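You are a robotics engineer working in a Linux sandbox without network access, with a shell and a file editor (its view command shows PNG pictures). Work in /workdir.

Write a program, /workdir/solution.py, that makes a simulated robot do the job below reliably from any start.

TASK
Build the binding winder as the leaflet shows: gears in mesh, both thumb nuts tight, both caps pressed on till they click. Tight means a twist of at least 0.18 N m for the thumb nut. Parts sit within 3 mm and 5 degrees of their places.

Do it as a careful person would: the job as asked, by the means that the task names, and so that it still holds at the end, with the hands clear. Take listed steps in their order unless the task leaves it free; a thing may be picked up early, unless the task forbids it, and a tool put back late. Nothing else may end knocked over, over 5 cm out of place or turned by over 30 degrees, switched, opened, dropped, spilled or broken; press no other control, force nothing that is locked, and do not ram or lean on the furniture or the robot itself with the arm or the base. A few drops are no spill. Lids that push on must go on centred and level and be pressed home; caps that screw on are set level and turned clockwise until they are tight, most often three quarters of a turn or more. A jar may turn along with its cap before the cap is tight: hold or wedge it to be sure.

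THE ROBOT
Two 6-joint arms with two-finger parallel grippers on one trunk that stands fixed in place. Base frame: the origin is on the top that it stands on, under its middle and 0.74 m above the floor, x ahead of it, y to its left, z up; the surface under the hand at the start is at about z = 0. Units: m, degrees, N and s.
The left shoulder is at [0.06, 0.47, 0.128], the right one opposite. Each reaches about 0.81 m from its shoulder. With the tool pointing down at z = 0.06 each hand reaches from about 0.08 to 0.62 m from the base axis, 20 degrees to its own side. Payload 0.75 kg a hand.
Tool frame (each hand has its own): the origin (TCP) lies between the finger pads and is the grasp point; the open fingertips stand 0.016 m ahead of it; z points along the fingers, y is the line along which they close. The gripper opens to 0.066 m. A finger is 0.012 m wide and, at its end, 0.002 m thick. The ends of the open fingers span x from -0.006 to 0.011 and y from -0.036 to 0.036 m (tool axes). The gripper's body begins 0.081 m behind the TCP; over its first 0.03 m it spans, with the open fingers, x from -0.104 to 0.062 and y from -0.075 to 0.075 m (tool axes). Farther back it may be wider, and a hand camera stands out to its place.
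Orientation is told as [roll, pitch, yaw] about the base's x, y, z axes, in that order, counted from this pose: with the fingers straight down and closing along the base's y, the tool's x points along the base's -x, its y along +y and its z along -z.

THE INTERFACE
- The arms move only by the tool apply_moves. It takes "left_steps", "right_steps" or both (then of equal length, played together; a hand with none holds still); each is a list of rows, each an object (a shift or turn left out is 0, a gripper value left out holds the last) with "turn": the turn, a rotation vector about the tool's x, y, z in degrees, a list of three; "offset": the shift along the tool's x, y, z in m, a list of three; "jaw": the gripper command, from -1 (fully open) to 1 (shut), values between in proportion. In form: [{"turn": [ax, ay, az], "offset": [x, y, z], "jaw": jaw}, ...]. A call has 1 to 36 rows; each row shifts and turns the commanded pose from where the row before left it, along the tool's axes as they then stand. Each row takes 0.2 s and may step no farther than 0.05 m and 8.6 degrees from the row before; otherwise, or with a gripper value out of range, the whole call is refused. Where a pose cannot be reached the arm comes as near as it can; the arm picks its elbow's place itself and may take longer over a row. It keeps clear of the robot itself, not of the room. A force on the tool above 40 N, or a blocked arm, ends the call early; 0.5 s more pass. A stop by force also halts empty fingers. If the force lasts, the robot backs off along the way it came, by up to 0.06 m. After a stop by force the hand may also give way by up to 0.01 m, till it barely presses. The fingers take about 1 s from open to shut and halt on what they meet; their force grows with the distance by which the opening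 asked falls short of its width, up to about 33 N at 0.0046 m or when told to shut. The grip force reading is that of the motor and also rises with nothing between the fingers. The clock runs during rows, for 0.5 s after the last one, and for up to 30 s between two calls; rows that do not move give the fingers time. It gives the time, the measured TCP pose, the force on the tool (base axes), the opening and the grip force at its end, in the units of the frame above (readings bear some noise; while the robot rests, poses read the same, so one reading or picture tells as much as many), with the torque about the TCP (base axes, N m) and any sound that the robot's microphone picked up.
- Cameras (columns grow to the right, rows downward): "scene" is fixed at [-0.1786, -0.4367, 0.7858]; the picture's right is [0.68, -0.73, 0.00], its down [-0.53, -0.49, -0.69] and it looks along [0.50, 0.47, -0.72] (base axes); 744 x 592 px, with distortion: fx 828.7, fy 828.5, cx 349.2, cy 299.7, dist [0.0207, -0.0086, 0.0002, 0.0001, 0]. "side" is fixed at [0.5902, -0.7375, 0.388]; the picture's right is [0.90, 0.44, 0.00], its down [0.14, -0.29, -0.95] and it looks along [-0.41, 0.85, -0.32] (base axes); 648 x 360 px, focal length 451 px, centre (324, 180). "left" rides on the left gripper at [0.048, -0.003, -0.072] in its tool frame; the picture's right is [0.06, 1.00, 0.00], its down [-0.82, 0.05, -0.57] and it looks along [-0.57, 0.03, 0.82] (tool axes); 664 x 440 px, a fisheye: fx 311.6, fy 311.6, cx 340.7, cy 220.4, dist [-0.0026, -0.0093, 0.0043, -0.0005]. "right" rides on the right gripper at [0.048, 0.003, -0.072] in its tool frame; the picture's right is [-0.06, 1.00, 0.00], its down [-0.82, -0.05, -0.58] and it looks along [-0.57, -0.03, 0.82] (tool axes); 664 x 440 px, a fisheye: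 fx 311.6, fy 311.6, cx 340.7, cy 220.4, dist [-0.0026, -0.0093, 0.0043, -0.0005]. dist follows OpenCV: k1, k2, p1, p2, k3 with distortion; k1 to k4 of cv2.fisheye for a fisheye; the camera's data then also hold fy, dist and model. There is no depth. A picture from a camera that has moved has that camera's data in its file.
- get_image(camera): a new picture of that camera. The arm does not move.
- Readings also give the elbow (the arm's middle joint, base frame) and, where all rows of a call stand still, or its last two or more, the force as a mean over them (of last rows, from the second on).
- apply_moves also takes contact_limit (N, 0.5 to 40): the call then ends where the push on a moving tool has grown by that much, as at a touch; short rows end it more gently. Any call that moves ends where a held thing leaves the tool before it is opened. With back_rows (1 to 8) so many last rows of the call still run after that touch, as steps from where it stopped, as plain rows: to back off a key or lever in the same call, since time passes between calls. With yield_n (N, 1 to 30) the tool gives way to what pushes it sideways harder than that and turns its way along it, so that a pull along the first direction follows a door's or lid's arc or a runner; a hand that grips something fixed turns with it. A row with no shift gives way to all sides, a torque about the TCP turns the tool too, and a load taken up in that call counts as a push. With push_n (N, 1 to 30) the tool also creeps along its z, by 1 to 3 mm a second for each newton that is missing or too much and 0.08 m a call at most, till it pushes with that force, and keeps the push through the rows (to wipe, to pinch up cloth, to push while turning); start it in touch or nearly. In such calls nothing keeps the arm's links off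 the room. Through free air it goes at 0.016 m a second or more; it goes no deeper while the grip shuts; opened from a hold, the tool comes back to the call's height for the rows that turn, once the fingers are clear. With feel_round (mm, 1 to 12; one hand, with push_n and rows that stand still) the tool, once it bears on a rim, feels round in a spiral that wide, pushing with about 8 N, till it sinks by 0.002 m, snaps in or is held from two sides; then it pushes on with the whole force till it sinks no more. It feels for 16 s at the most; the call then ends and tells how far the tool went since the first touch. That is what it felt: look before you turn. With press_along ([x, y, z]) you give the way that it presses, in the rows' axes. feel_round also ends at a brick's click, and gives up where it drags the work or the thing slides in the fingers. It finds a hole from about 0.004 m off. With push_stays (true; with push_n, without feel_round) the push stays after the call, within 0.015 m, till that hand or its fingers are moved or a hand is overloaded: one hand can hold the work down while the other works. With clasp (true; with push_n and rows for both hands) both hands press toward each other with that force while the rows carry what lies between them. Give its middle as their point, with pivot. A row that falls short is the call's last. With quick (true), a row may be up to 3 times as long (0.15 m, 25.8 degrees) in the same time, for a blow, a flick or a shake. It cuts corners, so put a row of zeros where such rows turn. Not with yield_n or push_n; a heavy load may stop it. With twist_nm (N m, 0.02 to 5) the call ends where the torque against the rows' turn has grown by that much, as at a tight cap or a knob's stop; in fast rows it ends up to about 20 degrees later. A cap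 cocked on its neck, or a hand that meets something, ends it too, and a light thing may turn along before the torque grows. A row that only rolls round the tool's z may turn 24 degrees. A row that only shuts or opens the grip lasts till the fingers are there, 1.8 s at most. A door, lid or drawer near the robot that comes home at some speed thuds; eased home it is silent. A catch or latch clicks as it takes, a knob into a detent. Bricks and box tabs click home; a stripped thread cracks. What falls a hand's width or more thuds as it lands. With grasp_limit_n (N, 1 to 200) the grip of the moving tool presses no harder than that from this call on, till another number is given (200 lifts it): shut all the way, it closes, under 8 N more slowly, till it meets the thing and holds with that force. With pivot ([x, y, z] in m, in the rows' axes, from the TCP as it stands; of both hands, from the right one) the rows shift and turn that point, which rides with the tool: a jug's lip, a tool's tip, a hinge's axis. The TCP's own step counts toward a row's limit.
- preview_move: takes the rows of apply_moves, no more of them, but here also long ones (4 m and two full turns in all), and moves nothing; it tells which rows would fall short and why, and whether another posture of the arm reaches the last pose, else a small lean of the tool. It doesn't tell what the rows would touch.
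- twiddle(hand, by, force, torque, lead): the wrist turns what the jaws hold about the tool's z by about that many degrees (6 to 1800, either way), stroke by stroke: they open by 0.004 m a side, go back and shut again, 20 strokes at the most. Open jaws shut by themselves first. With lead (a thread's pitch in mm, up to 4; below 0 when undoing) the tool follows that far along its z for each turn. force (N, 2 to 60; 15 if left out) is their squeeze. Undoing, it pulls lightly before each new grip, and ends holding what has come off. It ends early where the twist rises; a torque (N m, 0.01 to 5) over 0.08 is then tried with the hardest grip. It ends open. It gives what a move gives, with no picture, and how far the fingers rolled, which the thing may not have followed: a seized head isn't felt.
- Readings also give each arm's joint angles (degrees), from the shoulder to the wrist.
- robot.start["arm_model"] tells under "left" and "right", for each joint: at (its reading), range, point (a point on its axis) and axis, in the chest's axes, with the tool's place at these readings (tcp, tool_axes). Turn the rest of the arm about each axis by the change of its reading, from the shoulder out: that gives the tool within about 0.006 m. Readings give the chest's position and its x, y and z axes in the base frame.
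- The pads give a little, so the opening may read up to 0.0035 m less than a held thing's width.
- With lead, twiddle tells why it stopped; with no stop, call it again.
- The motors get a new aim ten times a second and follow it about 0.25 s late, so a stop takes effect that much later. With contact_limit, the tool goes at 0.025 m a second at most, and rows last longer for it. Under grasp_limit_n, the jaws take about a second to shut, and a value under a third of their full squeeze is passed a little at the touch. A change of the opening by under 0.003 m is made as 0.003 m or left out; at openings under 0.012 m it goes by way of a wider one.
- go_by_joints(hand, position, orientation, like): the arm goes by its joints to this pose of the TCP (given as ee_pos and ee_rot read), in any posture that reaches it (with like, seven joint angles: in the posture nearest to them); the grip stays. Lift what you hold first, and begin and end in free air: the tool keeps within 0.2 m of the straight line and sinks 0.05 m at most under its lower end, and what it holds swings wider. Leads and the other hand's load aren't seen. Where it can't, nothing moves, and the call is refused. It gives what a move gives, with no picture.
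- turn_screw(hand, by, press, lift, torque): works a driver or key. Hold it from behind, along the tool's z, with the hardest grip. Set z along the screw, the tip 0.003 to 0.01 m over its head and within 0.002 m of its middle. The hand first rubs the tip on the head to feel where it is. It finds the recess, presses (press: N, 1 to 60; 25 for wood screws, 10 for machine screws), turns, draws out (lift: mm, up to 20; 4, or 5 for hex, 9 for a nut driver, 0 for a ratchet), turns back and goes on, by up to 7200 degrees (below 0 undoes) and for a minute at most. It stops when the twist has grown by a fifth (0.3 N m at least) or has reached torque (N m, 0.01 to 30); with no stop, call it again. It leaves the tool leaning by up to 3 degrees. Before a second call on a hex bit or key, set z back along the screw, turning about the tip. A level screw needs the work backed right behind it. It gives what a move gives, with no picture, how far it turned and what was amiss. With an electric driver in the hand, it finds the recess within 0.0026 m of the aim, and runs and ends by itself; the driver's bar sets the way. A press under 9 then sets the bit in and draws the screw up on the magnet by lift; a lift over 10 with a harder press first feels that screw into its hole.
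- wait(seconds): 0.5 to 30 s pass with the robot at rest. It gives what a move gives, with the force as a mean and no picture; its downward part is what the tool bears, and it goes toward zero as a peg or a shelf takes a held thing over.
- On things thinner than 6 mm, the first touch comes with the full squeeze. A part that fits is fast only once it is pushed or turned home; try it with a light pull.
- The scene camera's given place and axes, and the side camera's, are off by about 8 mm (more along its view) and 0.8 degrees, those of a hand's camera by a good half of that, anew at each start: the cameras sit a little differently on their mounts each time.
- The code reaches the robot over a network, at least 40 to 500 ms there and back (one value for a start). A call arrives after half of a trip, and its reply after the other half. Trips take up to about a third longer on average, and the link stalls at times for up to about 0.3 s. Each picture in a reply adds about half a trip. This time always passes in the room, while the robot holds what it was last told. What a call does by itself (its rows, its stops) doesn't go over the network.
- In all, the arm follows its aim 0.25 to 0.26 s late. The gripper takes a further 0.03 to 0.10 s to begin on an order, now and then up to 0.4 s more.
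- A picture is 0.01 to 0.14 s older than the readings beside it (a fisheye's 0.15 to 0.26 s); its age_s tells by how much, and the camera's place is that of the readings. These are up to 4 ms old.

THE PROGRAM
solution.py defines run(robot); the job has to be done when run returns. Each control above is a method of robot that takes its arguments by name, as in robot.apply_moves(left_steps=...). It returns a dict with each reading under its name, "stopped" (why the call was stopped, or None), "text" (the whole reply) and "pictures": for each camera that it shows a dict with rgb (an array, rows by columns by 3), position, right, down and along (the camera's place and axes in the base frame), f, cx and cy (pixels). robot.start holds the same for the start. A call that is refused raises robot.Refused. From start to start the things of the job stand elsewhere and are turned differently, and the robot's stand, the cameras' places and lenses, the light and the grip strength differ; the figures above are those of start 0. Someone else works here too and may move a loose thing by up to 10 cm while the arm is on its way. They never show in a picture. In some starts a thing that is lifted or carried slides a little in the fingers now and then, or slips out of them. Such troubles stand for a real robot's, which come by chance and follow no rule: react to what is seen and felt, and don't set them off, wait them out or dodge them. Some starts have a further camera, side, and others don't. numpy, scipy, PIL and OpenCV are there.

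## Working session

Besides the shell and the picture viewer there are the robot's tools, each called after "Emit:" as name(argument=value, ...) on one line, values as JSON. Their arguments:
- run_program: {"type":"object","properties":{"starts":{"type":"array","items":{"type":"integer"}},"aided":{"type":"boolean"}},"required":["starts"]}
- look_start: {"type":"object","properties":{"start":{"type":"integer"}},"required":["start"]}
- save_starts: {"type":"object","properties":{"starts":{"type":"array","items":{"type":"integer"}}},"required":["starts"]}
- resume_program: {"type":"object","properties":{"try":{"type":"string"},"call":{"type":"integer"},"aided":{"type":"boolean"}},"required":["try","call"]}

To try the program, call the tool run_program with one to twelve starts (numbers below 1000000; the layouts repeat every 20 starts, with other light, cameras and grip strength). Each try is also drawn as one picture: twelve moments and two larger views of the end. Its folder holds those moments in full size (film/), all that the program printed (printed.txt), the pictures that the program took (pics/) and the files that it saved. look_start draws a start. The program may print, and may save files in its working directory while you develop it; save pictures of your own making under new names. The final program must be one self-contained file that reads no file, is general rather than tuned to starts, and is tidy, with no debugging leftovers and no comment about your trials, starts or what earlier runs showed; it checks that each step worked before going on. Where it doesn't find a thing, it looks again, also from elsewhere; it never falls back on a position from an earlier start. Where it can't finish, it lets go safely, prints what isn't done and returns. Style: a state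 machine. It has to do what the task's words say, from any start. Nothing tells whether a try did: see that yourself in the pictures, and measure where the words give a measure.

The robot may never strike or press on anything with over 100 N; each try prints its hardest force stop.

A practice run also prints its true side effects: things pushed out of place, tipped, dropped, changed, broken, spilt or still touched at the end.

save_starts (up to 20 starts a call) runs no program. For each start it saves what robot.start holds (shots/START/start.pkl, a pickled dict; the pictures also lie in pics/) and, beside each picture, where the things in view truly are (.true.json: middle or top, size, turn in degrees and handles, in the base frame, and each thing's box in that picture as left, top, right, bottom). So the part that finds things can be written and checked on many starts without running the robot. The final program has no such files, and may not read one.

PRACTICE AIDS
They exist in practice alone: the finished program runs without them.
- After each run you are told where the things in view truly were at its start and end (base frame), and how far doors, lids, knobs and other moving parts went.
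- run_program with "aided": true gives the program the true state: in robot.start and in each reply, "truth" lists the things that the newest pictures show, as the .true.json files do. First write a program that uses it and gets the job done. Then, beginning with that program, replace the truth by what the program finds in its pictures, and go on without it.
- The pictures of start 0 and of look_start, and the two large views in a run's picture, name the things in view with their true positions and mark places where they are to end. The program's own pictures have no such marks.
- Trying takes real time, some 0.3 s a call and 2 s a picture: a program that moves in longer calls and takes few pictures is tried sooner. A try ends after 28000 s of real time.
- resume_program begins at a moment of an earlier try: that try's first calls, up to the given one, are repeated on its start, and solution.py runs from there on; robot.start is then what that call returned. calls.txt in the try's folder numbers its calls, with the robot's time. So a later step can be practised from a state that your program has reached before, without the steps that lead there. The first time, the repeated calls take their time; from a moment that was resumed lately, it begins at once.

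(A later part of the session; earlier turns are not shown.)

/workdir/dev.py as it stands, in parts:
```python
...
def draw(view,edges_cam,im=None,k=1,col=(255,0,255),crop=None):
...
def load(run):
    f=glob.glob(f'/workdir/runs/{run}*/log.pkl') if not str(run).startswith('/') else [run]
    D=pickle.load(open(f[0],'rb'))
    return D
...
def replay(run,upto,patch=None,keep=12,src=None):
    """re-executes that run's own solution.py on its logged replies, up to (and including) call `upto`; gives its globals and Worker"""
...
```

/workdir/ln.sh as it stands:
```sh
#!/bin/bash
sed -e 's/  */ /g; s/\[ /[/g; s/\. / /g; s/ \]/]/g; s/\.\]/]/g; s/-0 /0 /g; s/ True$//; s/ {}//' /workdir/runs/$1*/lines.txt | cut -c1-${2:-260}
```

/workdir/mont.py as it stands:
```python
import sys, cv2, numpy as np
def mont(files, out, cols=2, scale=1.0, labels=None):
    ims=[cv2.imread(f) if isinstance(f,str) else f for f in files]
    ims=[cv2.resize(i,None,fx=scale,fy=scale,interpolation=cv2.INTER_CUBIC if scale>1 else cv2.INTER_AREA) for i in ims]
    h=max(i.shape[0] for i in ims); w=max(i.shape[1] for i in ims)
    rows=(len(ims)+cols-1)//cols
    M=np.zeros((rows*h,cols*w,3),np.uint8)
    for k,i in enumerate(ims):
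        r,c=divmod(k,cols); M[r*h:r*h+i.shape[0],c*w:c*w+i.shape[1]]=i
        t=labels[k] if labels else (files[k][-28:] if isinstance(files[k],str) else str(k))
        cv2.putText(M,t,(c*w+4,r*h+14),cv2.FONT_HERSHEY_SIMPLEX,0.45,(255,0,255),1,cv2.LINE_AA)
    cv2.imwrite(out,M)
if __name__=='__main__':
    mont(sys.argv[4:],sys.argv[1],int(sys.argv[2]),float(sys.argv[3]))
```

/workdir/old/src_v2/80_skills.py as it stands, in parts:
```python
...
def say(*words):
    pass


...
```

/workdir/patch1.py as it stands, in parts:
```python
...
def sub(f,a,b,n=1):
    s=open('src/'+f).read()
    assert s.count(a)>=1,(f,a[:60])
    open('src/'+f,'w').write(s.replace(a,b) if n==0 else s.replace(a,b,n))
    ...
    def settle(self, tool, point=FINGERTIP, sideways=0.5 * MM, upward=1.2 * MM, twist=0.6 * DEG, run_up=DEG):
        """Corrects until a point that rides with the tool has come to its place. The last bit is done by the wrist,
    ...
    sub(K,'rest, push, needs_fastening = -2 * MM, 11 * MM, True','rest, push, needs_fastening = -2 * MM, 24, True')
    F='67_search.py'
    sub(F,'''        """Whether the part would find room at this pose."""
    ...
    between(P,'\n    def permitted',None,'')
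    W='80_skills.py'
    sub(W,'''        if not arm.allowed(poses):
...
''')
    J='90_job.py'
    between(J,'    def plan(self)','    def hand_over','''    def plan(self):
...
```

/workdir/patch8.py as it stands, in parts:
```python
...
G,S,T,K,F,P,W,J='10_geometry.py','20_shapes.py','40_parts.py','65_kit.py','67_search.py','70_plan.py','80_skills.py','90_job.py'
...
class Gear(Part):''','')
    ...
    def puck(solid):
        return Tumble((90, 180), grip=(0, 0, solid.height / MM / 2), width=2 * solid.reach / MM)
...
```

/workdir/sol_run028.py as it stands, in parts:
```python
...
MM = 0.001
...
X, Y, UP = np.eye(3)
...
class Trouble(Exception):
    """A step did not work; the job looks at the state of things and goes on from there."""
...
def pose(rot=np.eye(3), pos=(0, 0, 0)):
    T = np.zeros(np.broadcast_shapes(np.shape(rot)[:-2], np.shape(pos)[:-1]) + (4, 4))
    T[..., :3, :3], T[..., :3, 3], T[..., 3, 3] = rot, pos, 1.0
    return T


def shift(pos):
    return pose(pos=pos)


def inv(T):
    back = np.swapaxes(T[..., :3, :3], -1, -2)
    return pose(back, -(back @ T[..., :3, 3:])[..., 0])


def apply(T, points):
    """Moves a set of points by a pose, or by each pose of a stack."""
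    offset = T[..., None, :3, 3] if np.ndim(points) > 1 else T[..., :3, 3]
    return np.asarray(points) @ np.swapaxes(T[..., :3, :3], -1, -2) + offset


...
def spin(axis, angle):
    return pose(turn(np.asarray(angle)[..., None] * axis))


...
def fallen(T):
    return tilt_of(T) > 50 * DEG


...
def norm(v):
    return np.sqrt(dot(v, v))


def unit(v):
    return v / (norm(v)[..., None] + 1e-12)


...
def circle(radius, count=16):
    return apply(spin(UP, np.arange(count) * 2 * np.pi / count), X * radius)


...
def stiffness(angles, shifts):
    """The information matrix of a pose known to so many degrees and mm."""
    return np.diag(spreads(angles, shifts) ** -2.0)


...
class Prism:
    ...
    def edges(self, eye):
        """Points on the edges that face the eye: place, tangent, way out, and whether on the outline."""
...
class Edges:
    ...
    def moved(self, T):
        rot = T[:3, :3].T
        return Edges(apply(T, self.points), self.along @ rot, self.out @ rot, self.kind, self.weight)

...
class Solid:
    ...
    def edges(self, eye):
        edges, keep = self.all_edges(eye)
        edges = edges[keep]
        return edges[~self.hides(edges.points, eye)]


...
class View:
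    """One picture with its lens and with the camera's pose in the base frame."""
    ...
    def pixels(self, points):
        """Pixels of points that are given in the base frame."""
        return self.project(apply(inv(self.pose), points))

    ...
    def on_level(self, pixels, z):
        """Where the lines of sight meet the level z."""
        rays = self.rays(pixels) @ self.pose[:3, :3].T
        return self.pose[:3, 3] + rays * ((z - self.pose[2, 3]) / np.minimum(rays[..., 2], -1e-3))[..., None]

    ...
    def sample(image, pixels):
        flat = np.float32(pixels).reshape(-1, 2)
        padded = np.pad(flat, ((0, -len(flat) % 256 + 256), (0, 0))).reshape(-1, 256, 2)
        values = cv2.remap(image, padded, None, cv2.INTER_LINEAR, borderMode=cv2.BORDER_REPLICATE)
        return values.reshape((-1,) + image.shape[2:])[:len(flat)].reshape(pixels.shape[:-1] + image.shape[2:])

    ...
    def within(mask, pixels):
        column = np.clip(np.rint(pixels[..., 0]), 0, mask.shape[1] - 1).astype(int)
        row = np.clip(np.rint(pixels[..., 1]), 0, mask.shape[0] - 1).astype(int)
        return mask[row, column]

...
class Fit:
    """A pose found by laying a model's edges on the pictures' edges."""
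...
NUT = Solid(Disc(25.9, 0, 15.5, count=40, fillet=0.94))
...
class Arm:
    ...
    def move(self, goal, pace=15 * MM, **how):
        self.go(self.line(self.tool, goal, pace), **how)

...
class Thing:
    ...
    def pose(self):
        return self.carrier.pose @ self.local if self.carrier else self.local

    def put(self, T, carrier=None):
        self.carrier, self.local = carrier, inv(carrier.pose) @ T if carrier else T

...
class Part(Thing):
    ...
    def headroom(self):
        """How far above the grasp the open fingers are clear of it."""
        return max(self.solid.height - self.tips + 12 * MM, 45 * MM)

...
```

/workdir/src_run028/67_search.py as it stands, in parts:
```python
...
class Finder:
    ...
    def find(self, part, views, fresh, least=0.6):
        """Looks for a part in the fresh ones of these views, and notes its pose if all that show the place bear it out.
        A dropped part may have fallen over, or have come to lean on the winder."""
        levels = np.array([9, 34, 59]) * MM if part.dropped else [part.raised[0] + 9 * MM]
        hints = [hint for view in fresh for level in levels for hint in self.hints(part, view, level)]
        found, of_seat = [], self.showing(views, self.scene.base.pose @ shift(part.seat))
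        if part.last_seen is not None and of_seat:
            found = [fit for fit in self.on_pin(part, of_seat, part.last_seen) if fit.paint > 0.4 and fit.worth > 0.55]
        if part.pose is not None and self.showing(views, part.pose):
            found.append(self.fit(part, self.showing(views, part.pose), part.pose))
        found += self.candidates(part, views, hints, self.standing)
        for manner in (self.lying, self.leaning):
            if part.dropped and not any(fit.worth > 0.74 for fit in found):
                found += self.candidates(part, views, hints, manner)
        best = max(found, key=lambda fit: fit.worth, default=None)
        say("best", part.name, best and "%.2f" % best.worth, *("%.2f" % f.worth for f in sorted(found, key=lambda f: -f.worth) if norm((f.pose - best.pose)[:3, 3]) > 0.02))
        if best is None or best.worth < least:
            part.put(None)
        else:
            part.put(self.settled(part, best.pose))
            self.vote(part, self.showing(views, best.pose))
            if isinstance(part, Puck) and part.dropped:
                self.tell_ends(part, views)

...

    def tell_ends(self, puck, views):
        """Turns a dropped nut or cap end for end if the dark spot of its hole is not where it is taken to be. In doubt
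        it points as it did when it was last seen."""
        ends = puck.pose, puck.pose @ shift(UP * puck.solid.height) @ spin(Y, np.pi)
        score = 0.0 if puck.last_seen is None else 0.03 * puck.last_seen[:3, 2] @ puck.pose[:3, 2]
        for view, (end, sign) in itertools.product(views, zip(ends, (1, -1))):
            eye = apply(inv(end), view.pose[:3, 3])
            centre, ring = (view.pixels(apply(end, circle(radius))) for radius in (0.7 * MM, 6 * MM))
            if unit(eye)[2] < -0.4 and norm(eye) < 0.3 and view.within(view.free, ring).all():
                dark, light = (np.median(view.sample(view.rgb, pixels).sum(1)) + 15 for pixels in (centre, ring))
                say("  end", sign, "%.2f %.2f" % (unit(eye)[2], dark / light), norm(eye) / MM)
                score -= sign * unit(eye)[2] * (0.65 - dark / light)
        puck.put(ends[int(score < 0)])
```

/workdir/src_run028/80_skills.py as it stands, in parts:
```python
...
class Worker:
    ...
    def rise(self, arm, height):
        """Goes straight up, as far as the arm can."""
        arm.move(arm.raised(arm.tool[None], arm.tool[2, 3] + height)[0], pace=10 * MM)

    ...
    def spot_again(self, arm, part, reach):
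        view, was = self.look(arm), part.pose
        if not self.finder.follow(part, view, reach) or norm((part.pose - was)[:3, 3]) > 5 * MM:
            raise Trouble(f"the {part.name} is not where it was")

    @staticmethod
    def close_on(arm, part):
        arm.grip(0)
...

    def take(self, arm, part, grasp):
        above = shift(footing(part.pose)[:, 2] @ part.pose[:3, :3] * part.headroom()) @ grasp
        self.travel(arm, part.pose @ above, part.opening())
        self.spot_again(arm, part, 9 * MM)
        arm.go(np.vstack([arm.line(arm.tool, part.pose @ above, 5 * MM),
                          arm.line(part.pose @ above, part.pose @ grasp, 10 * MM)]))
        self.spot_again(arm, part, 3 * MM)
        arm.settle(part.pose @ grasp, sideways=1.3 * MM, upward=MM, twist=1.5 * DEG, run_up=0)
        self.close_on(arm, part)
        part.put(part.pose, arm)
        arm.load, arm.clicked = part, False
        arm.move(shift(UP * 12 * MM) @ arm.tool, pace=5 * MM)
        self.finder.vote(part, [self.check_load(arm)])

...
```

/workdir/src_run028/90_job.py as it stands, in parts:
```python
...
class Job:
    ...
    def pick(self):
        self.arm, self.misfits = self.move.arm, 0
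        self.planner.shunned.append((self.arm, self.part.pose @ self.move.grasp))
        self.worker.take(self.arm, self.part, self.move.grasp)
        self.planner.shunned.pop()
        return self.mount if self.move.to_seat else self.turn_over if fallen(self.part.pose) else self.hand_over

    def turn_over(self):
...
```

View /workdir/o.png

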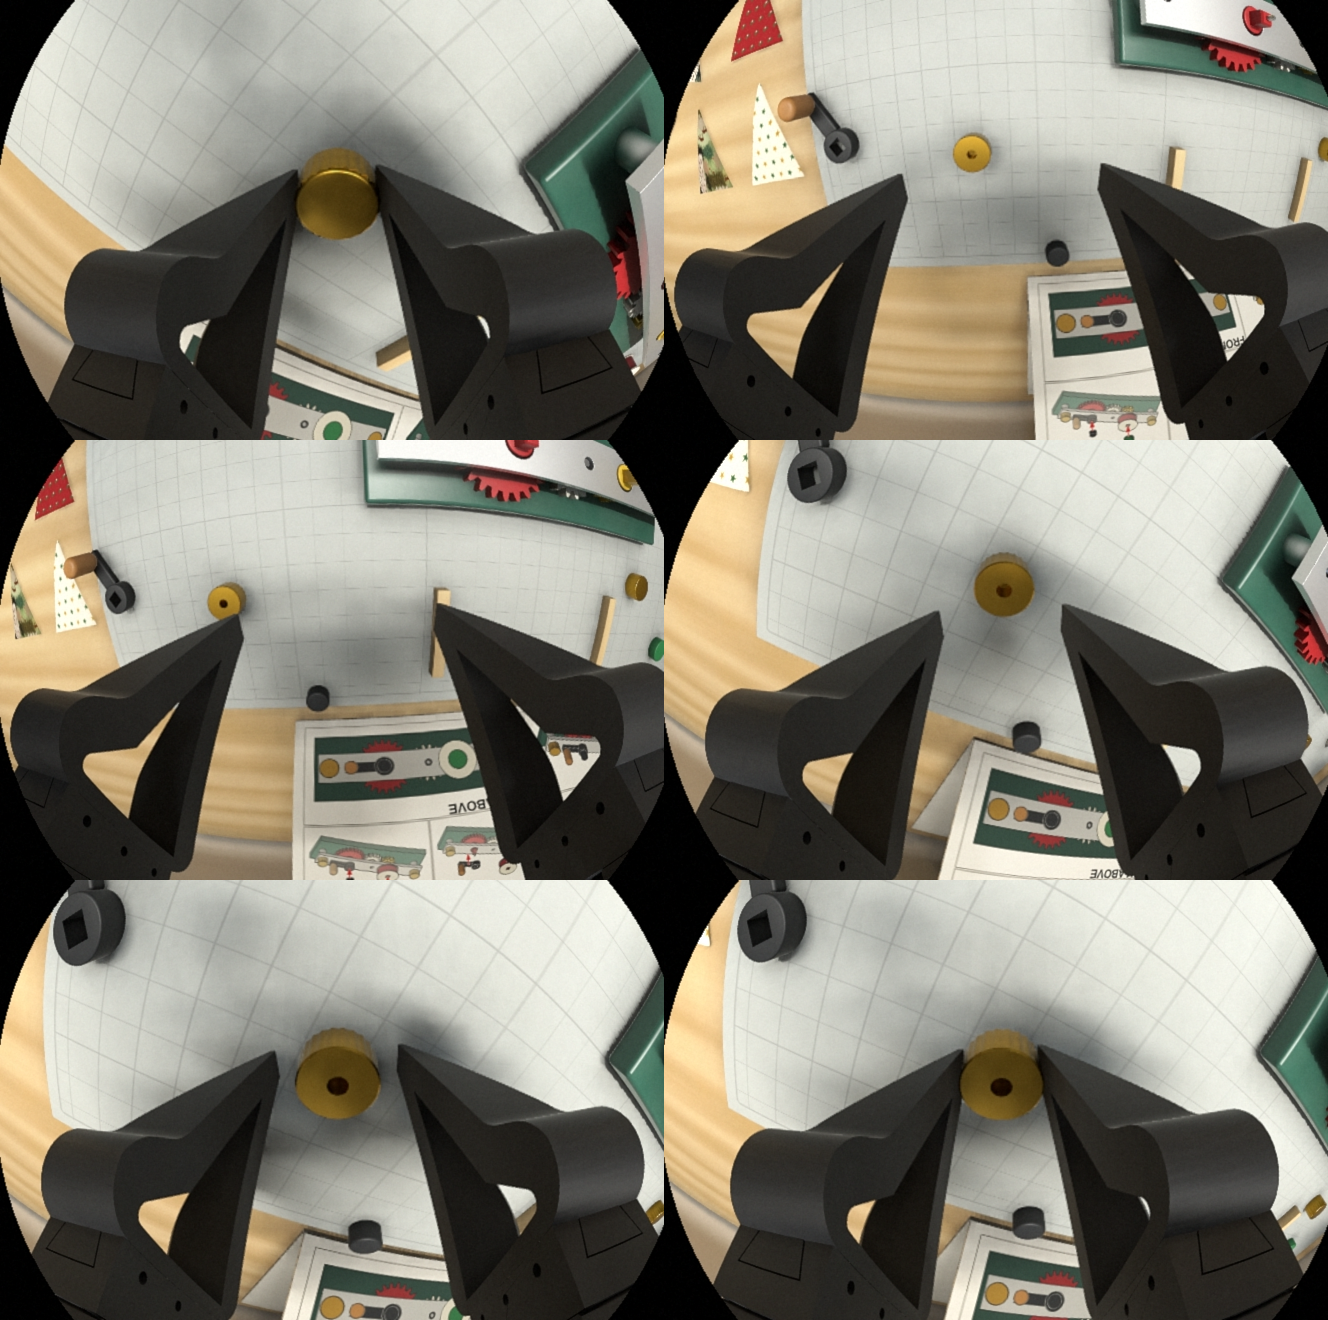

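```bash
cd /workdir && cat runs/028_start82/pics/248_right.json | head -c 600; echo; cat > t.py <<'E'
from dev import *
def view(run,n):
    d=json.load(open(f'runs/{run}/pics/{n}.json'));d['rgb']=cv2.imread(f'runs/{run}/pics/{n}.png')[...,::-1];return View(d)
ims=[]
for n,px in (('248',(308,154)),('250',(224,162)),('253',(340,149)),('255',(338,205)),('258',(338,206))):
    v=view('028_start82',n+'_right');best=None
    for z in np.arange(0,70,6)*MM:
        top=v.on_level(np.array(px,float),z)
        f=Fit([(v,v.pose,NUT.edges)],shift(top-UP*15.5*MM),stiffness(2,6),(8,4,2))
        if best is None or f.share>best.share:best=f
    end=best.pose@shift(UP*NUT.height)@spin(Y,np.pi)
    eye=apply(inv(end),v.pose[:3,3])
    prof=[np.median(v.sample(v.rgb,v.pixels(apply(end,circle(r*MM)))).sum(1))+15 for r in (0.7,1.5,2.5,4,6,9)]
    print(n,'%.2f'%best.share,'%.2f %.0f'%(unit(eye)[2],norm(eye)/MM),np.array(prof)/prof[4])
    im=draw(v,NUT.edges(apply(inv(best.pose),v.pose[:3,3])).moved(inv(v.pose)@best.pose),None,4)
    x,y=px;ims.append(im[(y-50)*4:(y+50)*4,(x-50)*4:(x+50)*4][::1,::1])
cv2.imwrite('o.png',cv2.resize(np.hstack(ims),None,fx=.7,fy=.7))
E
python3 t.py; grep -h "  end \|^[0-9]* *end " runs/02[0-7]*/lines.txt | head -40
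```

```text
{"position": [0.3694, -0.1793, 0.2337], "right": [-0.0008, 0.9995, 0.0344], "down": [0.9194, -0.0128, 0.3931], "along": [0.3933, 0.0319, -0.9188], "f": 311.6, "cx": 340.7, "cy": 220.4, "fy": 311.6, "dist": [-0.0026, -0.0093, 0.0043, -0.0005], "model": "fisheye", "age_s": 0.229}
248 1.00 -0.97 213 [0.65 0.63 0.63 0.95 1.   1.01]
250 0.84 -0.91 232 [0.2  0.21 0.4  0.93 1.   1.01]
253 0.91 -0.94 134 [0.51 0.56 0.55 0.99 1.   1.01]
255 0.87 -0.86 94 [0.27 0.28 0.27 1.02 1.   1.02]
258 0.82 -0.86 94 [0.26 0.25 0.27 0.98 1.   0.97]
275   end -1 -0.92 1.00 217.4
277   end -1 -0.92 1.00 217.4
277   end -1 -0.96 0.95 212.1
323   end -1 -0.79 1.00 292.3
326   end -1 -0.80 1.00 292.1
326   end -1 -0.94 1.05 228.7
```

View /workdir/o.png

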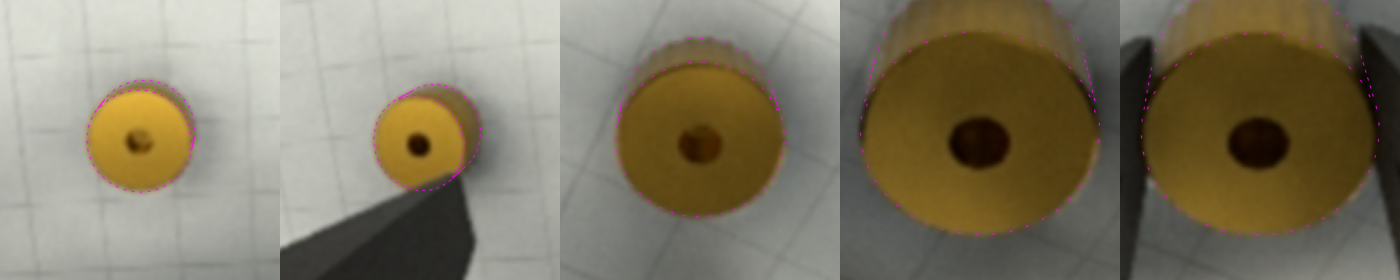

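```bash
cd /workdir && cat > t.py <<'E'
from dev import *
import collections
H=collections.defaultdict(list)
def ratio(p,v,tag):
    if p.pose is None: return
    end=p.pose@shift(UP*p.solid.height)@spin(Y,np.pi);eye=apply(inv(end),v.pose[:3,3])
    c,r=(v.pixels(apply(end,circle(x))) for x in (0.7*MM,6*MM))
    if unit(eye)[2]<-0.4 and norm(eye)<0.3 and v.within(v.free,r).mean()>0.5 and v.within(v.free,c).all():
        r=r[v.within(v.free,r)]
        d,l=(np.median(v.sample(v.rgb,x).sum(1))+15 for x in (c,r));H[p.name,'near' if norm(eye)<0.15 else 'far'].append((round(float(d/l),2),tag))
def patch(G):
    fo=G['Finder'].follow;fi=G['Finder'].find
    def f(s,part,view,reach):
        ok=fo(s,part,view,reach)
        if ok and isinstance(part,G['Puck']): ratio(part,view,(run,len(G['RR'].log)-1))
        return ok
    def g(s,part,views,fresh,*a):
        fi(s,part,views,fresh,*a)
        if isinstance(part,G['Puck']):
            for v in fresh: ratio(part,v,(run,len(G['RR'].log)-1))
    G['Finder'].follow=f;G['Finder'].find=g
for k in (72,73,75,76,78,79,80,90):
    run='027_start%d'%k;replay(run,9999,patch,keep=1)
    pickle.dump(dict(H),open('ratios.pkl','wb'))
E
nohup python3 t.py > t.log 2>&1 &
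python3 - <<'E'
import cv2,numpy as np,glob
ims=[cv2.imread(f'/workdir/runs/028_start82/pics/{n}_left.png') for n in ('163','169','171','180')]
L=open('/workdir/runs/028_start82/calls.txt').read().split('\n')
g=[l for l in L if 'get_image' in l];pics=sorted(glob.glob('/workdir/runs/028_start82/pics/*.png'))[4:]
print([(l.split()[0],p[-13:]) for l,p in list(zip(g,pics))[28:50]])
ims=[cv2.imread(p) for p in pics[34:40]]
cv2.imwrite('/workdir/o.png',np.vstack([np.hstack(ims[i:i+2]) for i in (0,2,4)]))
E
```

```text
[('93', '/116_left.png'), ('109', '/134_left.png'), ('113', '/138_left.png'), ('115', '/141_left.png'), ('117', '/143_left.png'), ('120', '/146_left.png'), ('122', '/149_left.png'), ('124', '/151_left.png'), ('135', '/163_left.png'), ('140', '/169_left.png'), ('142', '/171_left.png'), ('150', '/180_left.png'), ('155', '/185_left.png'), ('166', '/198_left.png'), ('168', '/200_left.png'), ('170', '/202_left.png'), ('172', '/204_left.png'), ('175', '/208_left.png'), ('177', '/210_left.png'), ('179', '/212_left.png'), ('192', '/226_left.png'), ('196', '/231_left.png')]
```

View /workdir/o.png

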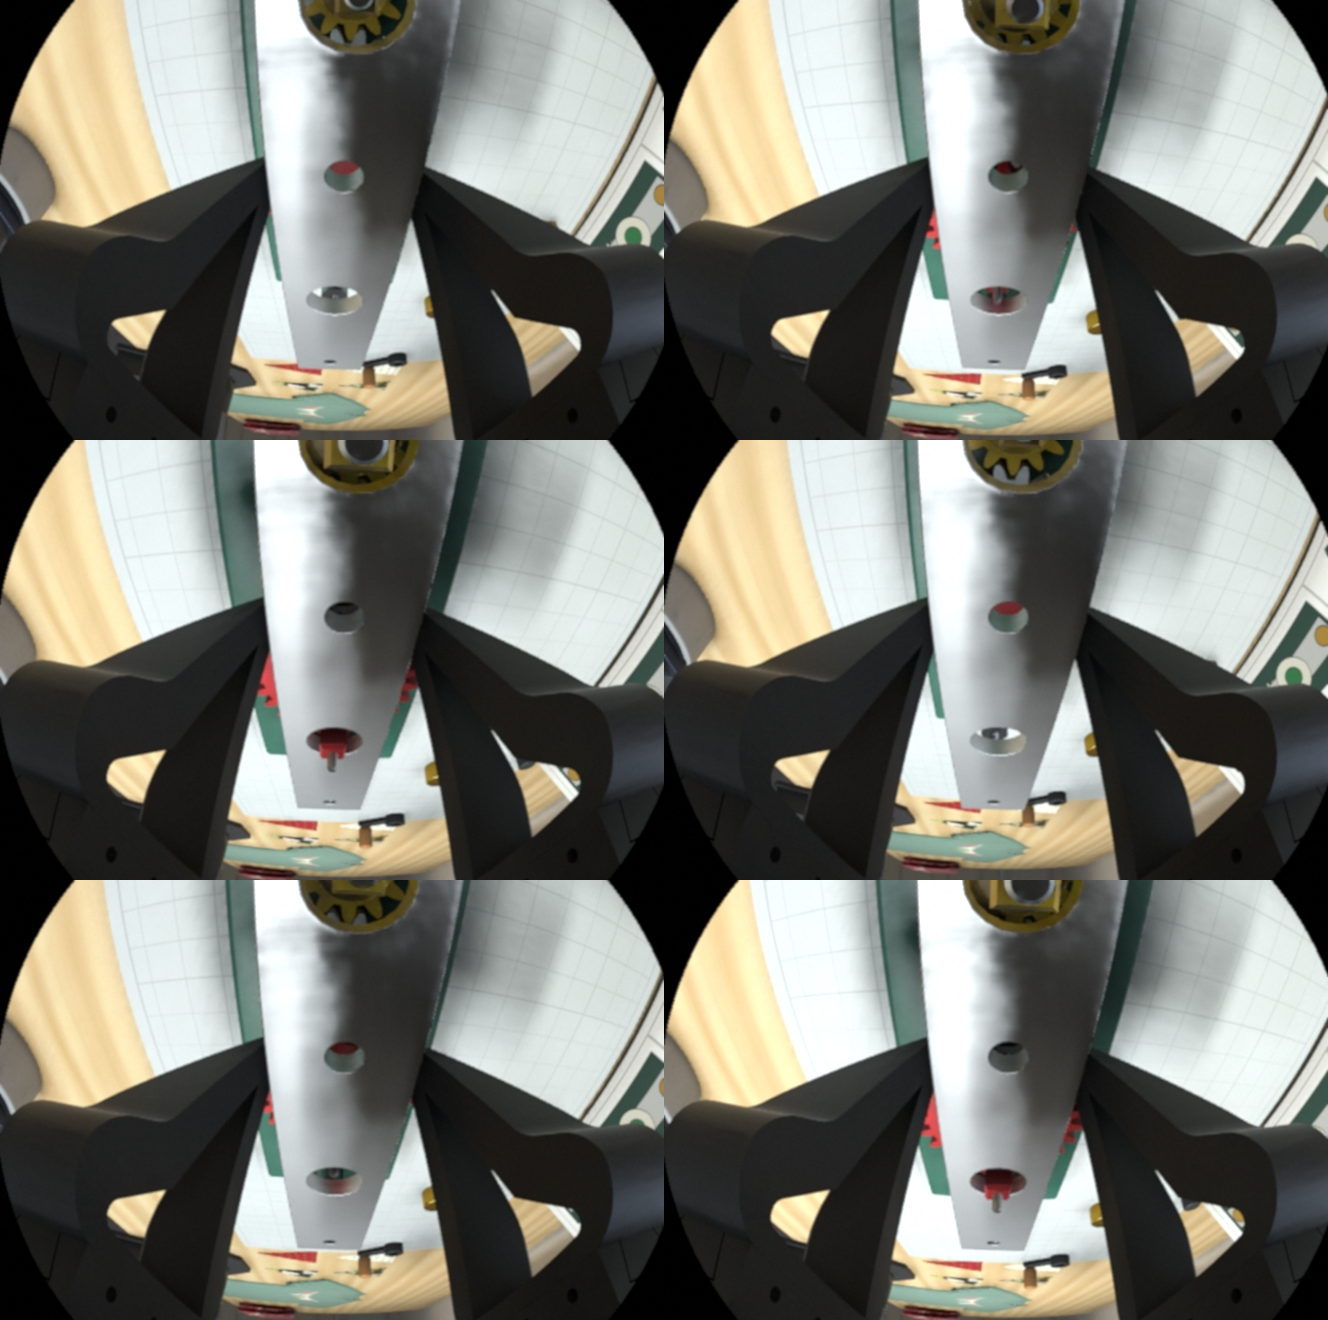

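```bash
cd /workdir && for i in $(seq 56); do pgrep -f "python3 t.py" >/dev/null || break; sleep 10; done; python3 - <<'E'
import pickle,numpy as np
H=pickle.load(open('/workdir/ratios.pkl','rb'))
for k,v in sorted(H.items()):
    v.sort();print(k,len(v),[x[0] for x in v[:5]],v[len(v)//2][0],v[-1][0],v[0][1])
E
```

```text
Traceback (most recent call last):
  File "<stdin>", line 2, in <module>
FileNotFoundError: [Errno 2] No such file or directory: '/workdir/ratios.pkl'
```

```bash
cd /workdir && cat t.log; pgrep -af t.py; sleep 200; cat t.log; ls -la ratios.pkl
```

```text
-rw-r--r-- 1 agent agent 1501 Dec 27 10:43 ratios.pkl
```

```bash
cd /workdir && cat > t2.py <<'E'
from patch1 import sub
s=open('src/67_search.py').read()
i=s.index('    def tell_ends(self, puck, views):')
s=s[:i]+'''    def tell_ends(self, puck, views, hunch):
        """Turns a nut or a cap end for end if the dark spot of its hole is not where it is taken to be, and tells whether
        it did. In doubt it points as the pose `hunch` does."""
        ends = puck.pose, puck.pose @ shift(UP * puck.solid.height) @ spin(Y, np.pi)
        score = 0.0 if hunch is None else 0.03 * hunch[:3, 2] @ puck.pose[:3, 2]
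        for view, (end, sign) in itertools.product(views, zip(ends, (1, -1))):
            eye = apply(inv(end), view.pose[:3, 3])
            centre, ring = (view.pixels(apply(end, circle(radius))) for radius in (0.7 * MM, 6 * MM))
            ring = ring[view.within(view.free, ring)]
            if unit(eye)[2] < -0.4 and norm(eye) < 0.3 and len(ring) > 8 and view.within(view.free, centre).all():
                dark, light = (np.median(view.sample(view.rgb, pixels).sum(1)) + 15 for pixels in (centre, ring))
                say("  end", sign, "%.2f %.2f" % (unit(eye)[2], dark / light), norm(eye) / MM)
                score -= sign * unit(eye)[2] * (0.82 - dark / light)
        puck.put(ends[int(score < 0)])
        return score < 0
'''
open('src/67_search.py','w').write(s)
sub('67_search.py','self.tell_ends(part, views)','self.tell_ends(part, views, part.last_seen)')
sub('80_skills.py','''            raise Trouble(f"the {part.name} is not where it was")

''','''            raise Trouble(f"the {part.name} is not where it was")
        return view

''')
sub('80_skills.py','''    def take(self, arm, part, grasp):
        above =''','''    def reach_for(self, arm, part, grasp):
        """Brings the open fingers round the part; gives the view of it from there."""
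        above =''')
sub('80_skills.py','''        self.spot_again(arm, part, 3 * MM)
        arm.settle(part.pose @ grasp,''','''        return self.spot_again(arm, part, 3 * MM)

    def take(self, arm, part, grasp):
        arm.settle(part.pose @ grasp,''')
sub('90_job.py','''        self.arm, self.misfits = self.move.arm, 0
        self.planner.shunned.append((self.arm, self.part.pose @ self.move.grasp))
        self.worker.take(self.arm, self.part, self.move.grasp)
        self.planner.shunned.pop()
        return self.mount if self.move.to_seat else self.turn_over if fallen(self.part.pose) else self.hand_over
''','''        """Takes the part, unless it turns out from close up to be the other way round."""
        part, grasp = self.part, self.move.grasp
        self.arm, self.misfits = self.move.arm, 0
        self.planner.shunned.append((self.arm, part.pose @ grasp))
        view = self.worker.reach_for(self.arm, part, grasp)
        if isinstance(part, Puck) and self.finder.tell_ends(part, [view], part.pose):
            self.planner.shunned.pop()
            self.worker.rise(self.arm, part.headroom())
            return self.plan
        self.worker.take(self.arm, part, grasp)
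        self.planner.shunned.pop()
        return self.mount if self.move.to_seat else self.turn_over if fallen(part.pose) else self.hand_over
''')
E
python3 t2.py; grep -n "take(\|tell_ends" src/*.py dv/*.py | cut -c1-170; sleep 420; python3 - <<'E'
import pickle,numpy as np
H=pickle.load(open('/workdir/ratios.pkl','rb'))
for k,v in sorted(H.items()):
    v.sort();print(k,len(v),[x[0] for x in v[:5]],v[len(v)//2][0],v[-1][0],v[0][1])
E
```

```text
src/67_search.py:167:                self.tell_ends(part, views, part.last_seen)
src/67_search.py:241:    def tell_ends(self, puck, views, hunch):
src/80_skills.py:92:    def take(self, arm, part, grasp):
src/90_job.py:147:        if isinstance(part, Puck) and self.finder.tell_ends(part, [view], part.pose):
src/90_job.py:151:        self.worker.take(self.arm, part, grasp)
dv/tip.py:28:            s.arm=s.move.arm;s.worker.take(s.arm,p,s.move.grasp)
dv/x3.py:9:                W.take(m,p)
('crank cap', 'far') 19 [0.95, 0.98, 1.0, 1.0, 1.01] 1.01 1.04 ('027_start80', 22)
('crank cap', 'near') 16 [0.91, 0.92, 0.93, 0.93, 0.96] 1.02 1.08 ('027_start75', 533)
('reel cap', 'far') 17 [0.98, 0.98, 0.99, 0.99, 1.0] 1.01 1.03 ('027_start76', 22)
('reel cap', 'near') 16 [0.94, 0.96, 0.97, 0.98, 0.98] 0.99 1.07 ('027_start90', 486)
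('thumb nut', 'far') 45 [0.88, 0.96, 0.97, 0.97, 0.98] 1.01 1.08 ('027_start76', 22)
('thumb nut', 'near') 34 [0.85, 0.85, 0.87, 0.88, 0.91] 0.97 1.07 ('027_start72', 261)
```

```bash
cd /workdir && cat > t2.py <<'E'
from patch1 import sub
sub('67_search.py','''                score -= sign * unit(eye)[2] * (0.82 - dark / light)
''','''                score -= sign * unit(eye)[2] * (np.interp(norm(eye), (0.1, 0.2), (0.68, 0.82)) - dark / light)
''')
sub('67_search.py','''it did. In doubt it points as the pose `hunch` does."""''','''it did. In doubt it points as the pose `hunch` does. From afar and above, light falls into the hole."""''')
sub('90_job.py','''if isinstance(part, Puck) and self.finder.tell_ends(''','''if self.picks > 1 and isinstance(part, Puck) and self.finder.tell_ends(''')
E
python3 t2.py; ./build.sh dv/rec.py dv/dbg.py; cp dv/mock.py t.py; timeout 550 python3 t.py "range(4)" | grep -c "is built"
```

```text
2457 solution.py
4
```

Emit:
run_program(starts=[82,83,95])

```text
start 82: the program ran to its end; ended at 1282 s after 661 calls; force stops 0; side effects: none; picture: runs/029_start82/film.png
truly, at the start (base frame, m): large gear middle [0.278, -0.224, 0.038], turned -80.0 degrees; small gear middle [0.21, 0.418, 0.043], turned 127.0 degrees; middle gear middle [0.171, 0.327, 0.018], turned 175.0 degrees; bridge plate middle [0.445, 0.05, 0.028], turned -90.0 degrees; crank middle [0.379, -0.31, 0.032], turned -147.0 degrees; binding reel middle [0.346, 0.314, 0.024], turned 21.0 degrees; thumb nut middle [0.396, 0.183, 0.02], turned 164.0 degrees; thumb nut middle [0.405, -0.145, 0.02], turned 167.0 degrees; crank cap middle [0.497, -0.136, 0.019], turned 1.0 degrees; reel cap middle [0.467, 0.264, 0.019], turned -105.0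 degrees; winder base middle [0.305, 0.05, 0.041], turned -90.0 degrees; grey project board middle [0.35, 0.05, 0.012], turned -90.0 degrees; turned star flag middle [0.395, -0.394, 0.001], its own corners [[0.422, -0.432, 0.001], [0.42, -0.356, 0.001], [0.322, -0.394, 0.0], [0.322, -0.394, 0.0]], 100% lying open; turned holly flag middle [0.267, -0.396, 0.001], its own corners [[0.291, -0.435, 0.001], [0.294, -0.36, 0.001], [0.193, -0.393, 0.0], [0.193, -0.393, 0.0]], 100% lying open; winder leaflet middle [0.625, 0.05, 0.133], turned -90.0 degrees; turned deer flag middle [0.394, -0.505, 0.001], its own corners [[0.42, -0.543, 0.001], [0.42, -0.467, 0.001], [0.32, -0.505, 0.001], [0.32, -0.505, 0.001]], 100% lying open
truly, at the end (base frame, m): large gear middle [0.305, -0.003, 0.056], turned -92.0 degrees; small gear middle [0.305, 0.1, 0.061], turned 90.0 degrees; middle gear middle [0.305, 0.057, 0.041], turned -157.0 degrees; bridge plate middle [0.306, 0.048, 0.056], turned -90.0 degrees; crank middle [0.304, -0.024, 0.081], turned -92.0 degrees; binding reel middle [0.305, 0.1, 0.073], turned 0.0 degrees; thumb nut middle [0.305, 0.174, 0.068], turned 133.0 degrees; thumb nut middle [0.304, -0.076, 0.068], turned 160.0 degrees; crank cap middle [0.305, -0.003, 0.082], turned 19.0 degrees; reel cap middle [0.305, 0.1, 0.092], turned -137.0 degrees; turned star flag middle [0.395, -0.394, 0.001], its own corners [[0.422, -0.432, 0.001], [0.42, -0.356, 0.001], [0.322, -0.394, 0.0], [0.322, -0.394, 0.0]], 100% lying open; turned holly flag middle [0.267, -0.396, 0.001], its own corners [[0.291, -0.435, 0.001], [0.294, -0.36, 0.001], [0.193, -0.393, 0.0], [0.193, -0.393, 0.0]], 100% lying open; turned deer flag middle [0.394, -0.505, 0.001], its own corners [[0.42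, -0.543, 0.001], [0.42, -0.467, 0.001], [0.32, -0.505, 0.001], [0.32, -0.505, 0.001]], 100% lying open; turned forest flag middle [0.259, -0.521, 0.001], its own corners [[0.272, -0.565, 0.001], [0.295, -0.493, 0.001], [0.189, -0.5, 0.0], [0.189, -0.5, 0.0]], 100% lying open; winder base middle [0.305, 0.049, 0.041], turned -90.0 degrees; grey project board middle [0.35, 0.05, 0.012], turned -90.0 degrees
mount: the large gear does not go down
mount: the left hand was stopped: stopped in row 8 (left hand): the held thing left the tool; the commanded pose is now the measured one
pick: the thumb nut is not where it was
The winder is built.
calls {'apply_moves': (530, 2461), 'get_image': (123, 209), 'wait': (8, 16)} cpu 69

start 83: the program ran to its end; ended at 1104 s after 587 calls; force stops 0; side effects: none; picture: runs/029_start83/film.png
truly, at the start (base frame, m): large gear middle [0.193, -0.187, 0.038], turned 3.0 degrees; small gear middle [0.292, 0.338, 0.043], turned -115.0 degrees; middle gear middle [0.192, 0.119, 0.023], turned 151.0 degrees; bridge plate middle [0.445, 0.05, 0.028], turned -90.0 degrees; crank middle [0.523, -0.225, 0.029], turned -172.0 degrees; binding reel middle [0.41, 0.407, 0.024], turned 32.0 degrees; thumb nut middle [0.375, 0.241, 0.02], turned -16.0 degrees; thumb nut middle [0.377, 0.007, 0.02], turned -95.0 degrees; crank cap middle [0.39, -0.141, 0.019], turned -122.0 degrees; reel cap middle [0.331, 0.234, 0.019], turned -178.0 degrees; winder base middle [0.305, 0.05, 0.041], turned -90.0 degrees; grey project board middle [0.35, 0.05, 0.012], turned -90.0 degrees; turned star flag middle [0.395, -0.394, 0.001], its own corners [[0.422, -0.432, 0.001], [0.42, -0.356, 0.001], [0.322, -0.394, 0.0], [0.322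, -0.394, 0.0]], 100% lying open; turned holly flag middle [0.267, -0.396, 0.001], its own corners [[0.291, -0.435, 0.001], [0.294, -0.36, 0.001], [0.193, -0.393, 0.0], [0.193, -0.393, 0.0]], 100% lying open; winder leaflet middle [0.625, 0.05, 0.133], turned -90.0 degrees; turned deer flag middle [0.394, -0.505, 0.001], its own corners [[0.42, -0.543, 0.001], [0.42, -0.467, 0.001], [0.32, -0.505, 0.001], [0.32, -0.505, 0.001]], 100% lying open
truly, at the end (base frame, m): large gear middle [0.305, -0.002, 0.056], turned 1.0 degrees; small gear middle [0.305, 0.101, 0.061], turned -148.0 degrees; middle gear middle [0.305, 0.058, 0.041], turned 157.0 degrees; bridge plate middle [0.304, 0.05, 0.056], turned -90.0 degrees; crank middle [0.305, -0.022, 0.081], turned -90.0 degrees; binding reel middle [0.306, 0.101, 0.073], turned -58.0 degrees; thumb nut middle [0.305, 0.175, 0.068], turned -64.0 degrees; thumb nut middle [0.305, -0.075, 0.068], turned -81.0 degrees; crank cap middle [0.305, -0.002, 0.082], turned -108.0 degrees; reel cap middle [0.305, 0.101, 0.092], turned -162.0 degrees; turned star flag middle [0.395, -0.394, 0.001], its own corners [[0.422, -0.432, 0.001], [0.42, -0.356, 0.001], [0.322, -0.394, 0.0], [0.322, -0.394, 0.0]], 100% lying open; turned holly flag middle [0.267, -0.396, 0.001], its own corners [[0.291, -0.435, 0.001], [0.294, -0.36, 0.001], [0.193, -0.393, 0.0], [0.193, -0.393, 0.0]], 100% lying open; turned deer flag middle [0.394, -0.505, 0.001], its own corners [[0.42, -0.543, 0.001], [0.42, -0.467, 0.001], [0.32, -0.505, 0.001], [0.32, -0.505, 0.001]], 100% lying open; turned forest flag middle [0.259, -0.521, 0.001], its own corners [[0.272, -0.565, 0.001], [0.295, -0.493, 0.001], [0.189, -0.5, 0.0], [0.189, -0.5, 0.0]], 100% lying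 open; winder base middle [0.305, 0.05, 0.041], turned -90.0 degrees; grey project board middle [0.35, 0.05, 0.012], turned -90.0 degrees
The winder is built.
calls {'apply_moves': (472, 2098), 'get_image': (113, 207), 'wait': (2, 2)} cpu 53

start 95: the program ran to its end; ended at 1076 s after 542 calls; force stops 0; side effects: none; picture: runs/029_start95/film.png
truly, at the start (base frame, m): large gear middle [0.216, -0.221, 0.038], turned -106.0 degrees; small gear middle [0.167, 0.038, 0.031], turned 9.0 degrees; middle gear middle [0.253, 0.325, 0.023], turned -166.0 degrees; bridge plate middle [0.445, 0.05, 0.028], turned -90.0 degrees; crank middle [0.401, -0.316, 0.032], turned 93.0 degrees; binding reel middle [0.445, 0.379, 0.024], turned 100.0 degrees; thumb nut middle [0.497, -0.023, 0.02], turned -107.0 degrees; thumb nut middle [0.385, -0.003, 0.02], turned 30.0 degrees; crank cap middle [0.355, -0.119, 0.019], turned -89.0 degrees; reel cap middle [0.386, 0.266, 0.019], turned 19.0 degrees; winder base middle [0.305, 0.05, 0.041], turned -90.0 degrees; grey project board middle [0.35, 0.05, 0.012], turned -90.0 degrees; turned star flag middle [0.395, -0.394, 0.001], its own corners [[0.422, -0.432, 0.001], [0.42, -0.356, 0.001], [0.322, -0.394, 0.0], [0.322, -0.394, 0.0]], 100% lying open; turned holly flag middle [0.267, -0.396, 0.001], its own corners [[0.291, -0.435, 0.001], [0.294, -0.36, 0.001], [0.193, -0.393, 0.0], [0.193, -0.393, 0.0]], 100% lying open; winder leaflet middle [0.625, 0.05, 0.133], turned -90.0 degrees; turned deer flag middle [0.394, -0.505, 0.001], its own corners [[0.42, -0.543, 0.001], [0.42, -0.467, 0.001], [0.32, -0.505, 0.001], [0.32, -0.505, 0.001]], 100% lying open
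truly, at the end (base frame, m): large gear middle [0.304, -0.002, 0.056], turned -90.0 degrees; small gear middle [0.305, 0.101, 0.061], turned 1.0 degrees; middle gear middle [0.305, 0.058, 0.041], turned 179.0 degrees; bridge plate middle [0.304, 0.051, 0.056], turned -90.0 degrees; crank middle [0.304, -0.023, 0.081], turned -90.0 degrees; binding reel middle [0.305, 0.101, 0.073], turned 91.0 degrees; thumb nut middle [0.305, -0.075, 0.068], turned -108.0 degrees; thumb nut middle [0.305, 0.175, 0.068], turned -21.0 degrees; crank cap middle [0.304, -0.002, 0.082], turned -94.0 degrees; reel cap middle [0.305, 0.101, 0.092], turned -11.0 degrees; turned star flag middle [0.395, -0.394, 0.001], its own corners [[0.422, -0.432, 0.001], [0.42, -0.356, 0.001], [0.322, -0.394, 0.0], [0.322, -0.394, 0.0]], 100% lying open; turned holly flag middle [0.267, -0.396, 0.001], its own corners [[0.291, -0.435, 0.001], [0.294, -0.36, 0.001], [0.193, -0.393, 0.0], [0.193, -0.393, 0.0]], 100% lying open; turned deer flag middle [0.394, -0.505, 0.001], its own corners [[0.42, -0.543, 0.001], [0.42, -0.467, 0.001], [0.32, -0.505, 0.001], [0.32, -0.505, 0.001]], 100% lying open; turned forest flag middle [0.259, -0.521, 0.001], its own corners [[0.272, -0.565, 0.001], [0.295, -0.493, 0.001], [0.189, -0.5, 0.0], [0.189, -0.5, 0.0]], 100% lying open; grey project board middle [0.35, 0.05, 0.012], turned -90.0 degrees; winder base middle [0.305, 0.05, 0.041], turned -90.0 degrees
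survey: the board and the base were not seen well enough
pick: the crank cap is not where it was
The winder is built.
calls {'apply_moves': (420, 1994), 'get_image': (116, 208), 'wait': (6, 8)} cpu 47
```

```bash
cd /workdir; ./ln.sh 029_start82 150 | grep -v "settle\|candidate" | grep -B14 -A3 "TROUBLE" | head -90; echo ======; for k in 82 83; do ./ln.sh 029_start$k 150 | awk '/== mount bridge/,/== check bridge/' | grep -v settle; done
```

```text
27 grip 18.8
29 held 0.94 0.88 p0.9 [-0.1 0 0.2] [-0.1 1 0.1]
29 vote large gear [8.3 4 2.4 2.3 3 3.7]
29 == mount large gear 66.3
31 held 0.91 0.86 p0.9 [0 0 0] [0 0 -0.1]
33 held 0.93 0.88 p0.9 [0 -0.1 0] [0 0 -0.1]
45 aimed [1.1 -0.7 0.1 -0.5 -1.1 22]
46 gate 22.2 [1 -0.7 0.1 -0.7 -1.9 17.9] PASS
47 lower 17.9 0 [-1 -1.9 12.3] [-5.2 -9.8 0.4]
48 lower 12.3 0 [-0.7 -1.6 10.5] [-4.4 -8 6.1]
49 lower 10.5 4 [-0.3 -1.4 9.2] [5.9 11.5 9.7]
50 lower 9.2 8 [-0.3 -1.2 6.6] [3.6 6.2 7.7]
50 seated [0.4 -0.3 0.1 -0.3 -1.2 6.6] False
52 held 0.48 0.40 0.45 0.45 0.86 p0.9 [-0.2 -3.1 5.6] [-1.1 0 -0.2]
52 TROUBLE the large gear does not go down 
52 == recover large gear 107.2
55 == mount large gear 112.3
57 base 0.84 99 [-0.1 -0.4 -0.9]
--
136 == check small gear 252.3
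137 on pin 0:0.66 22:0.44 10:0.54 p0.6
137 check [0.3 -0.2 0.7 0.2 0.2 0] False
137 == choose small gear 252.3
137 == prepare bridge plate 252.3
137 == plan bridge plate 252.3
137 left True lean 10.0 at [448.7 45.7 24] 0.0 yaw -90.4 -90.8
137 == pick bridge plate 252.3
139 follow 0.92 0.9 129 [0 0 -0.1 0.1 -0.1 -0.2]
141 follow 0.82 0.5 132 [0 0 0 0.1 0.1 0.2]
145 grip 39.7
147 held 0.77 0.75 p0.5 [-0.2 -0.1 0] [0.2 1.1 -0.1]
147 vote bridge plate [5.7 0.1]
147 == mount bridge plate 270.1
148 TROUBLE the left hand was stopped: stopped in row 8 (left hand): the held thing left the tool; the commanded pose is now the measured one 
148 == recover bridge plate 273.5
151 == search bridge plate 276.8
151 no view found no free way for the left hand
--
321 slow 36.5 18.0 24.6 False
330 slow 24.4 0.7 25.2
331 final 29.4 27.2
334 == check thumb nut 671.1
335 base 0.84 245 [0.2 -0.5 0.7]
335 on pin 0:0.82 6:0.47 2:0.85 4:0.58 10:0.42 p1.0
335 check [0.1 0 0 0.1 -0.1 -0]
335 == choose thumb nut 671.1
335 == prepare thumb nut 671.1
335 == plan thumb nut 671.1
335 left True lean 0.0 at [401.1 179.5 12] 0.0 yaw -33.7 -45.6
335 == pick thumb nut 671.1
338 base 0.72 156 [0 1.3 -0.4]
338 follow 0.22 0.0 68 [0 0 0 -8.9 -5.9 -0]
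338 TROUBLE the thumb nut is not where it was 
338 == recover thumb nut 680.7
341 == search thumb nut 684.6
343 best thumb nut 0.85
======
147 == mount bridge plate 270.1
148 TROUBLE the left hand was stopped: stopped in row 8 (left hand): the held thing left the tool; the commanded pose is now the measured one 
148 == recover bridge plate 273.5
151 == search bridge plate 276.8
151 no view found no free way for the left hand
151 no view found no free way for the left hand
153 candidate standing [450 47.8 23.9] 0.1 0.69 0.66 0
153 candidate standing [450 47.8 23.9] 0.1 0.70 0.66 0
153 candidate standing [450 47.8 23.9] 0.1 0.70 0.66 0
153 best bridge plate 0.66
153 vote bridge plate [0 6.9]
155 candidate standing [448.9 47.7 24] 0.0 0.87 0.79 1
155 candidate standing [448.9 47.6 24] 0.0 0.79 0.70 1
155 candidate standing [448.9 47.7 24] 0.0 0.87 0.78 1
155 best bridge plate 0.79
155 vote bridge plate [10.7 0]
155 == resume bridge plate 305.3
155 == prepare bridge plate 305.3
155 == plan bridge plate 305.3
155 left True lean 10.0 at [449.3 47.8 24] 0.0 yaw -90.4 -90.6
155 == pick bridge plate 305.3
157 follow 0.90 0.9 128 [0 0 -0.1 0 0.1 -0.1]
159 follow 0.81 0.5 134 [0 0 0 0.1 -0.1 0.1]
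160 grip 39.7
162 held 0.80 0.76 p0.5 [-0.1 -0.2 -0] [0.4 0 -0.3]
162 vote bridge plate [5.6 0.2]
162 == mount bridge plate 321.9
164 base 0.88 49 [0.1 -1.2 -0]
164 held 0.84 0.77 p0.4 [0.4 0 -0.1] [0.2 0 0.1]
166 base 0.74 94 [-0.3 0.9 -0.3]
166 held 0.87 0.82 p0.3 [-0.4 0.1 0.1] [-0.1 0 -0.2]
176 aimed [-1.3 -1.1 0 0.1 0.2 20.7]
177 gate 18.0 [-1.1 -0.9 0 -0.8 1.5 17.6] MISS
179 held 0.84 0.79 p0.4 [-0.3 0.8 0.1] [-0.2 0 0.2]
185 aimed [0.5 -0.4 0.1 0 -0.1 21.5]
186 bear [0.2 -0.6 17.8]
187 bear [0.2 -0.4 17.4]
188 gate 18.0 [1.1 0 0.2 0.2 0 12.8] PASS
189 lower 12.8 0 [1.2 -0.1 9.5] [3.2 -5.2 1.2]
190 lower 9.5 0 [1.2 0 6.4] [-3 6.1 5.6]
191 lower 6.4 0 [1.3 -0.2 2.1] [0.4 1.8 3.8]
192 lower 2.1 0 [1.2 -0.3 1.7] [3 -3.7 0.8]
193 lower 1.7 4 [1.2 -0.2 -0.3] [-2.5 4.3 4.1]
193 seated [-0.1 0.1 0.1 1.2 -0.2 -0.3] False
195 held 0.83 0.84 p0.4 [0.4 0 -0.1] [0.5 0 -0.4]
198 == check bridge plate 381.5
124 == mount bridge plate 244.9
126 held 0.88 0.83 p1.0 [0.2 0.1 0.1] [-0.2 0 0.1]
128 held 0.90 0.84 p1.0 [-0.1 0 -0] [0.1 0 -0]
128 aimed [-0.1 -0.4 -0.1 0.5 -0.5 22.1]
129 gate 18.0 [0.8 0.3 0.1 -0.3 0.8 13.1] PASS
130 lower 13.1 0 [-0.6 0.2 7.5] [4.6 -8.6 -3.5]
131 lower 7.5 0 [-0.2 0 0] [0.6 -1.3 1.5]
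131 seated [0 0 0 -0.2 0 0] False
133 held 0.90 0.84 p1.0 [-0.3 -0.1 -0] [0.2 0 -0.2]
136 == check bridge plate 265.8
```

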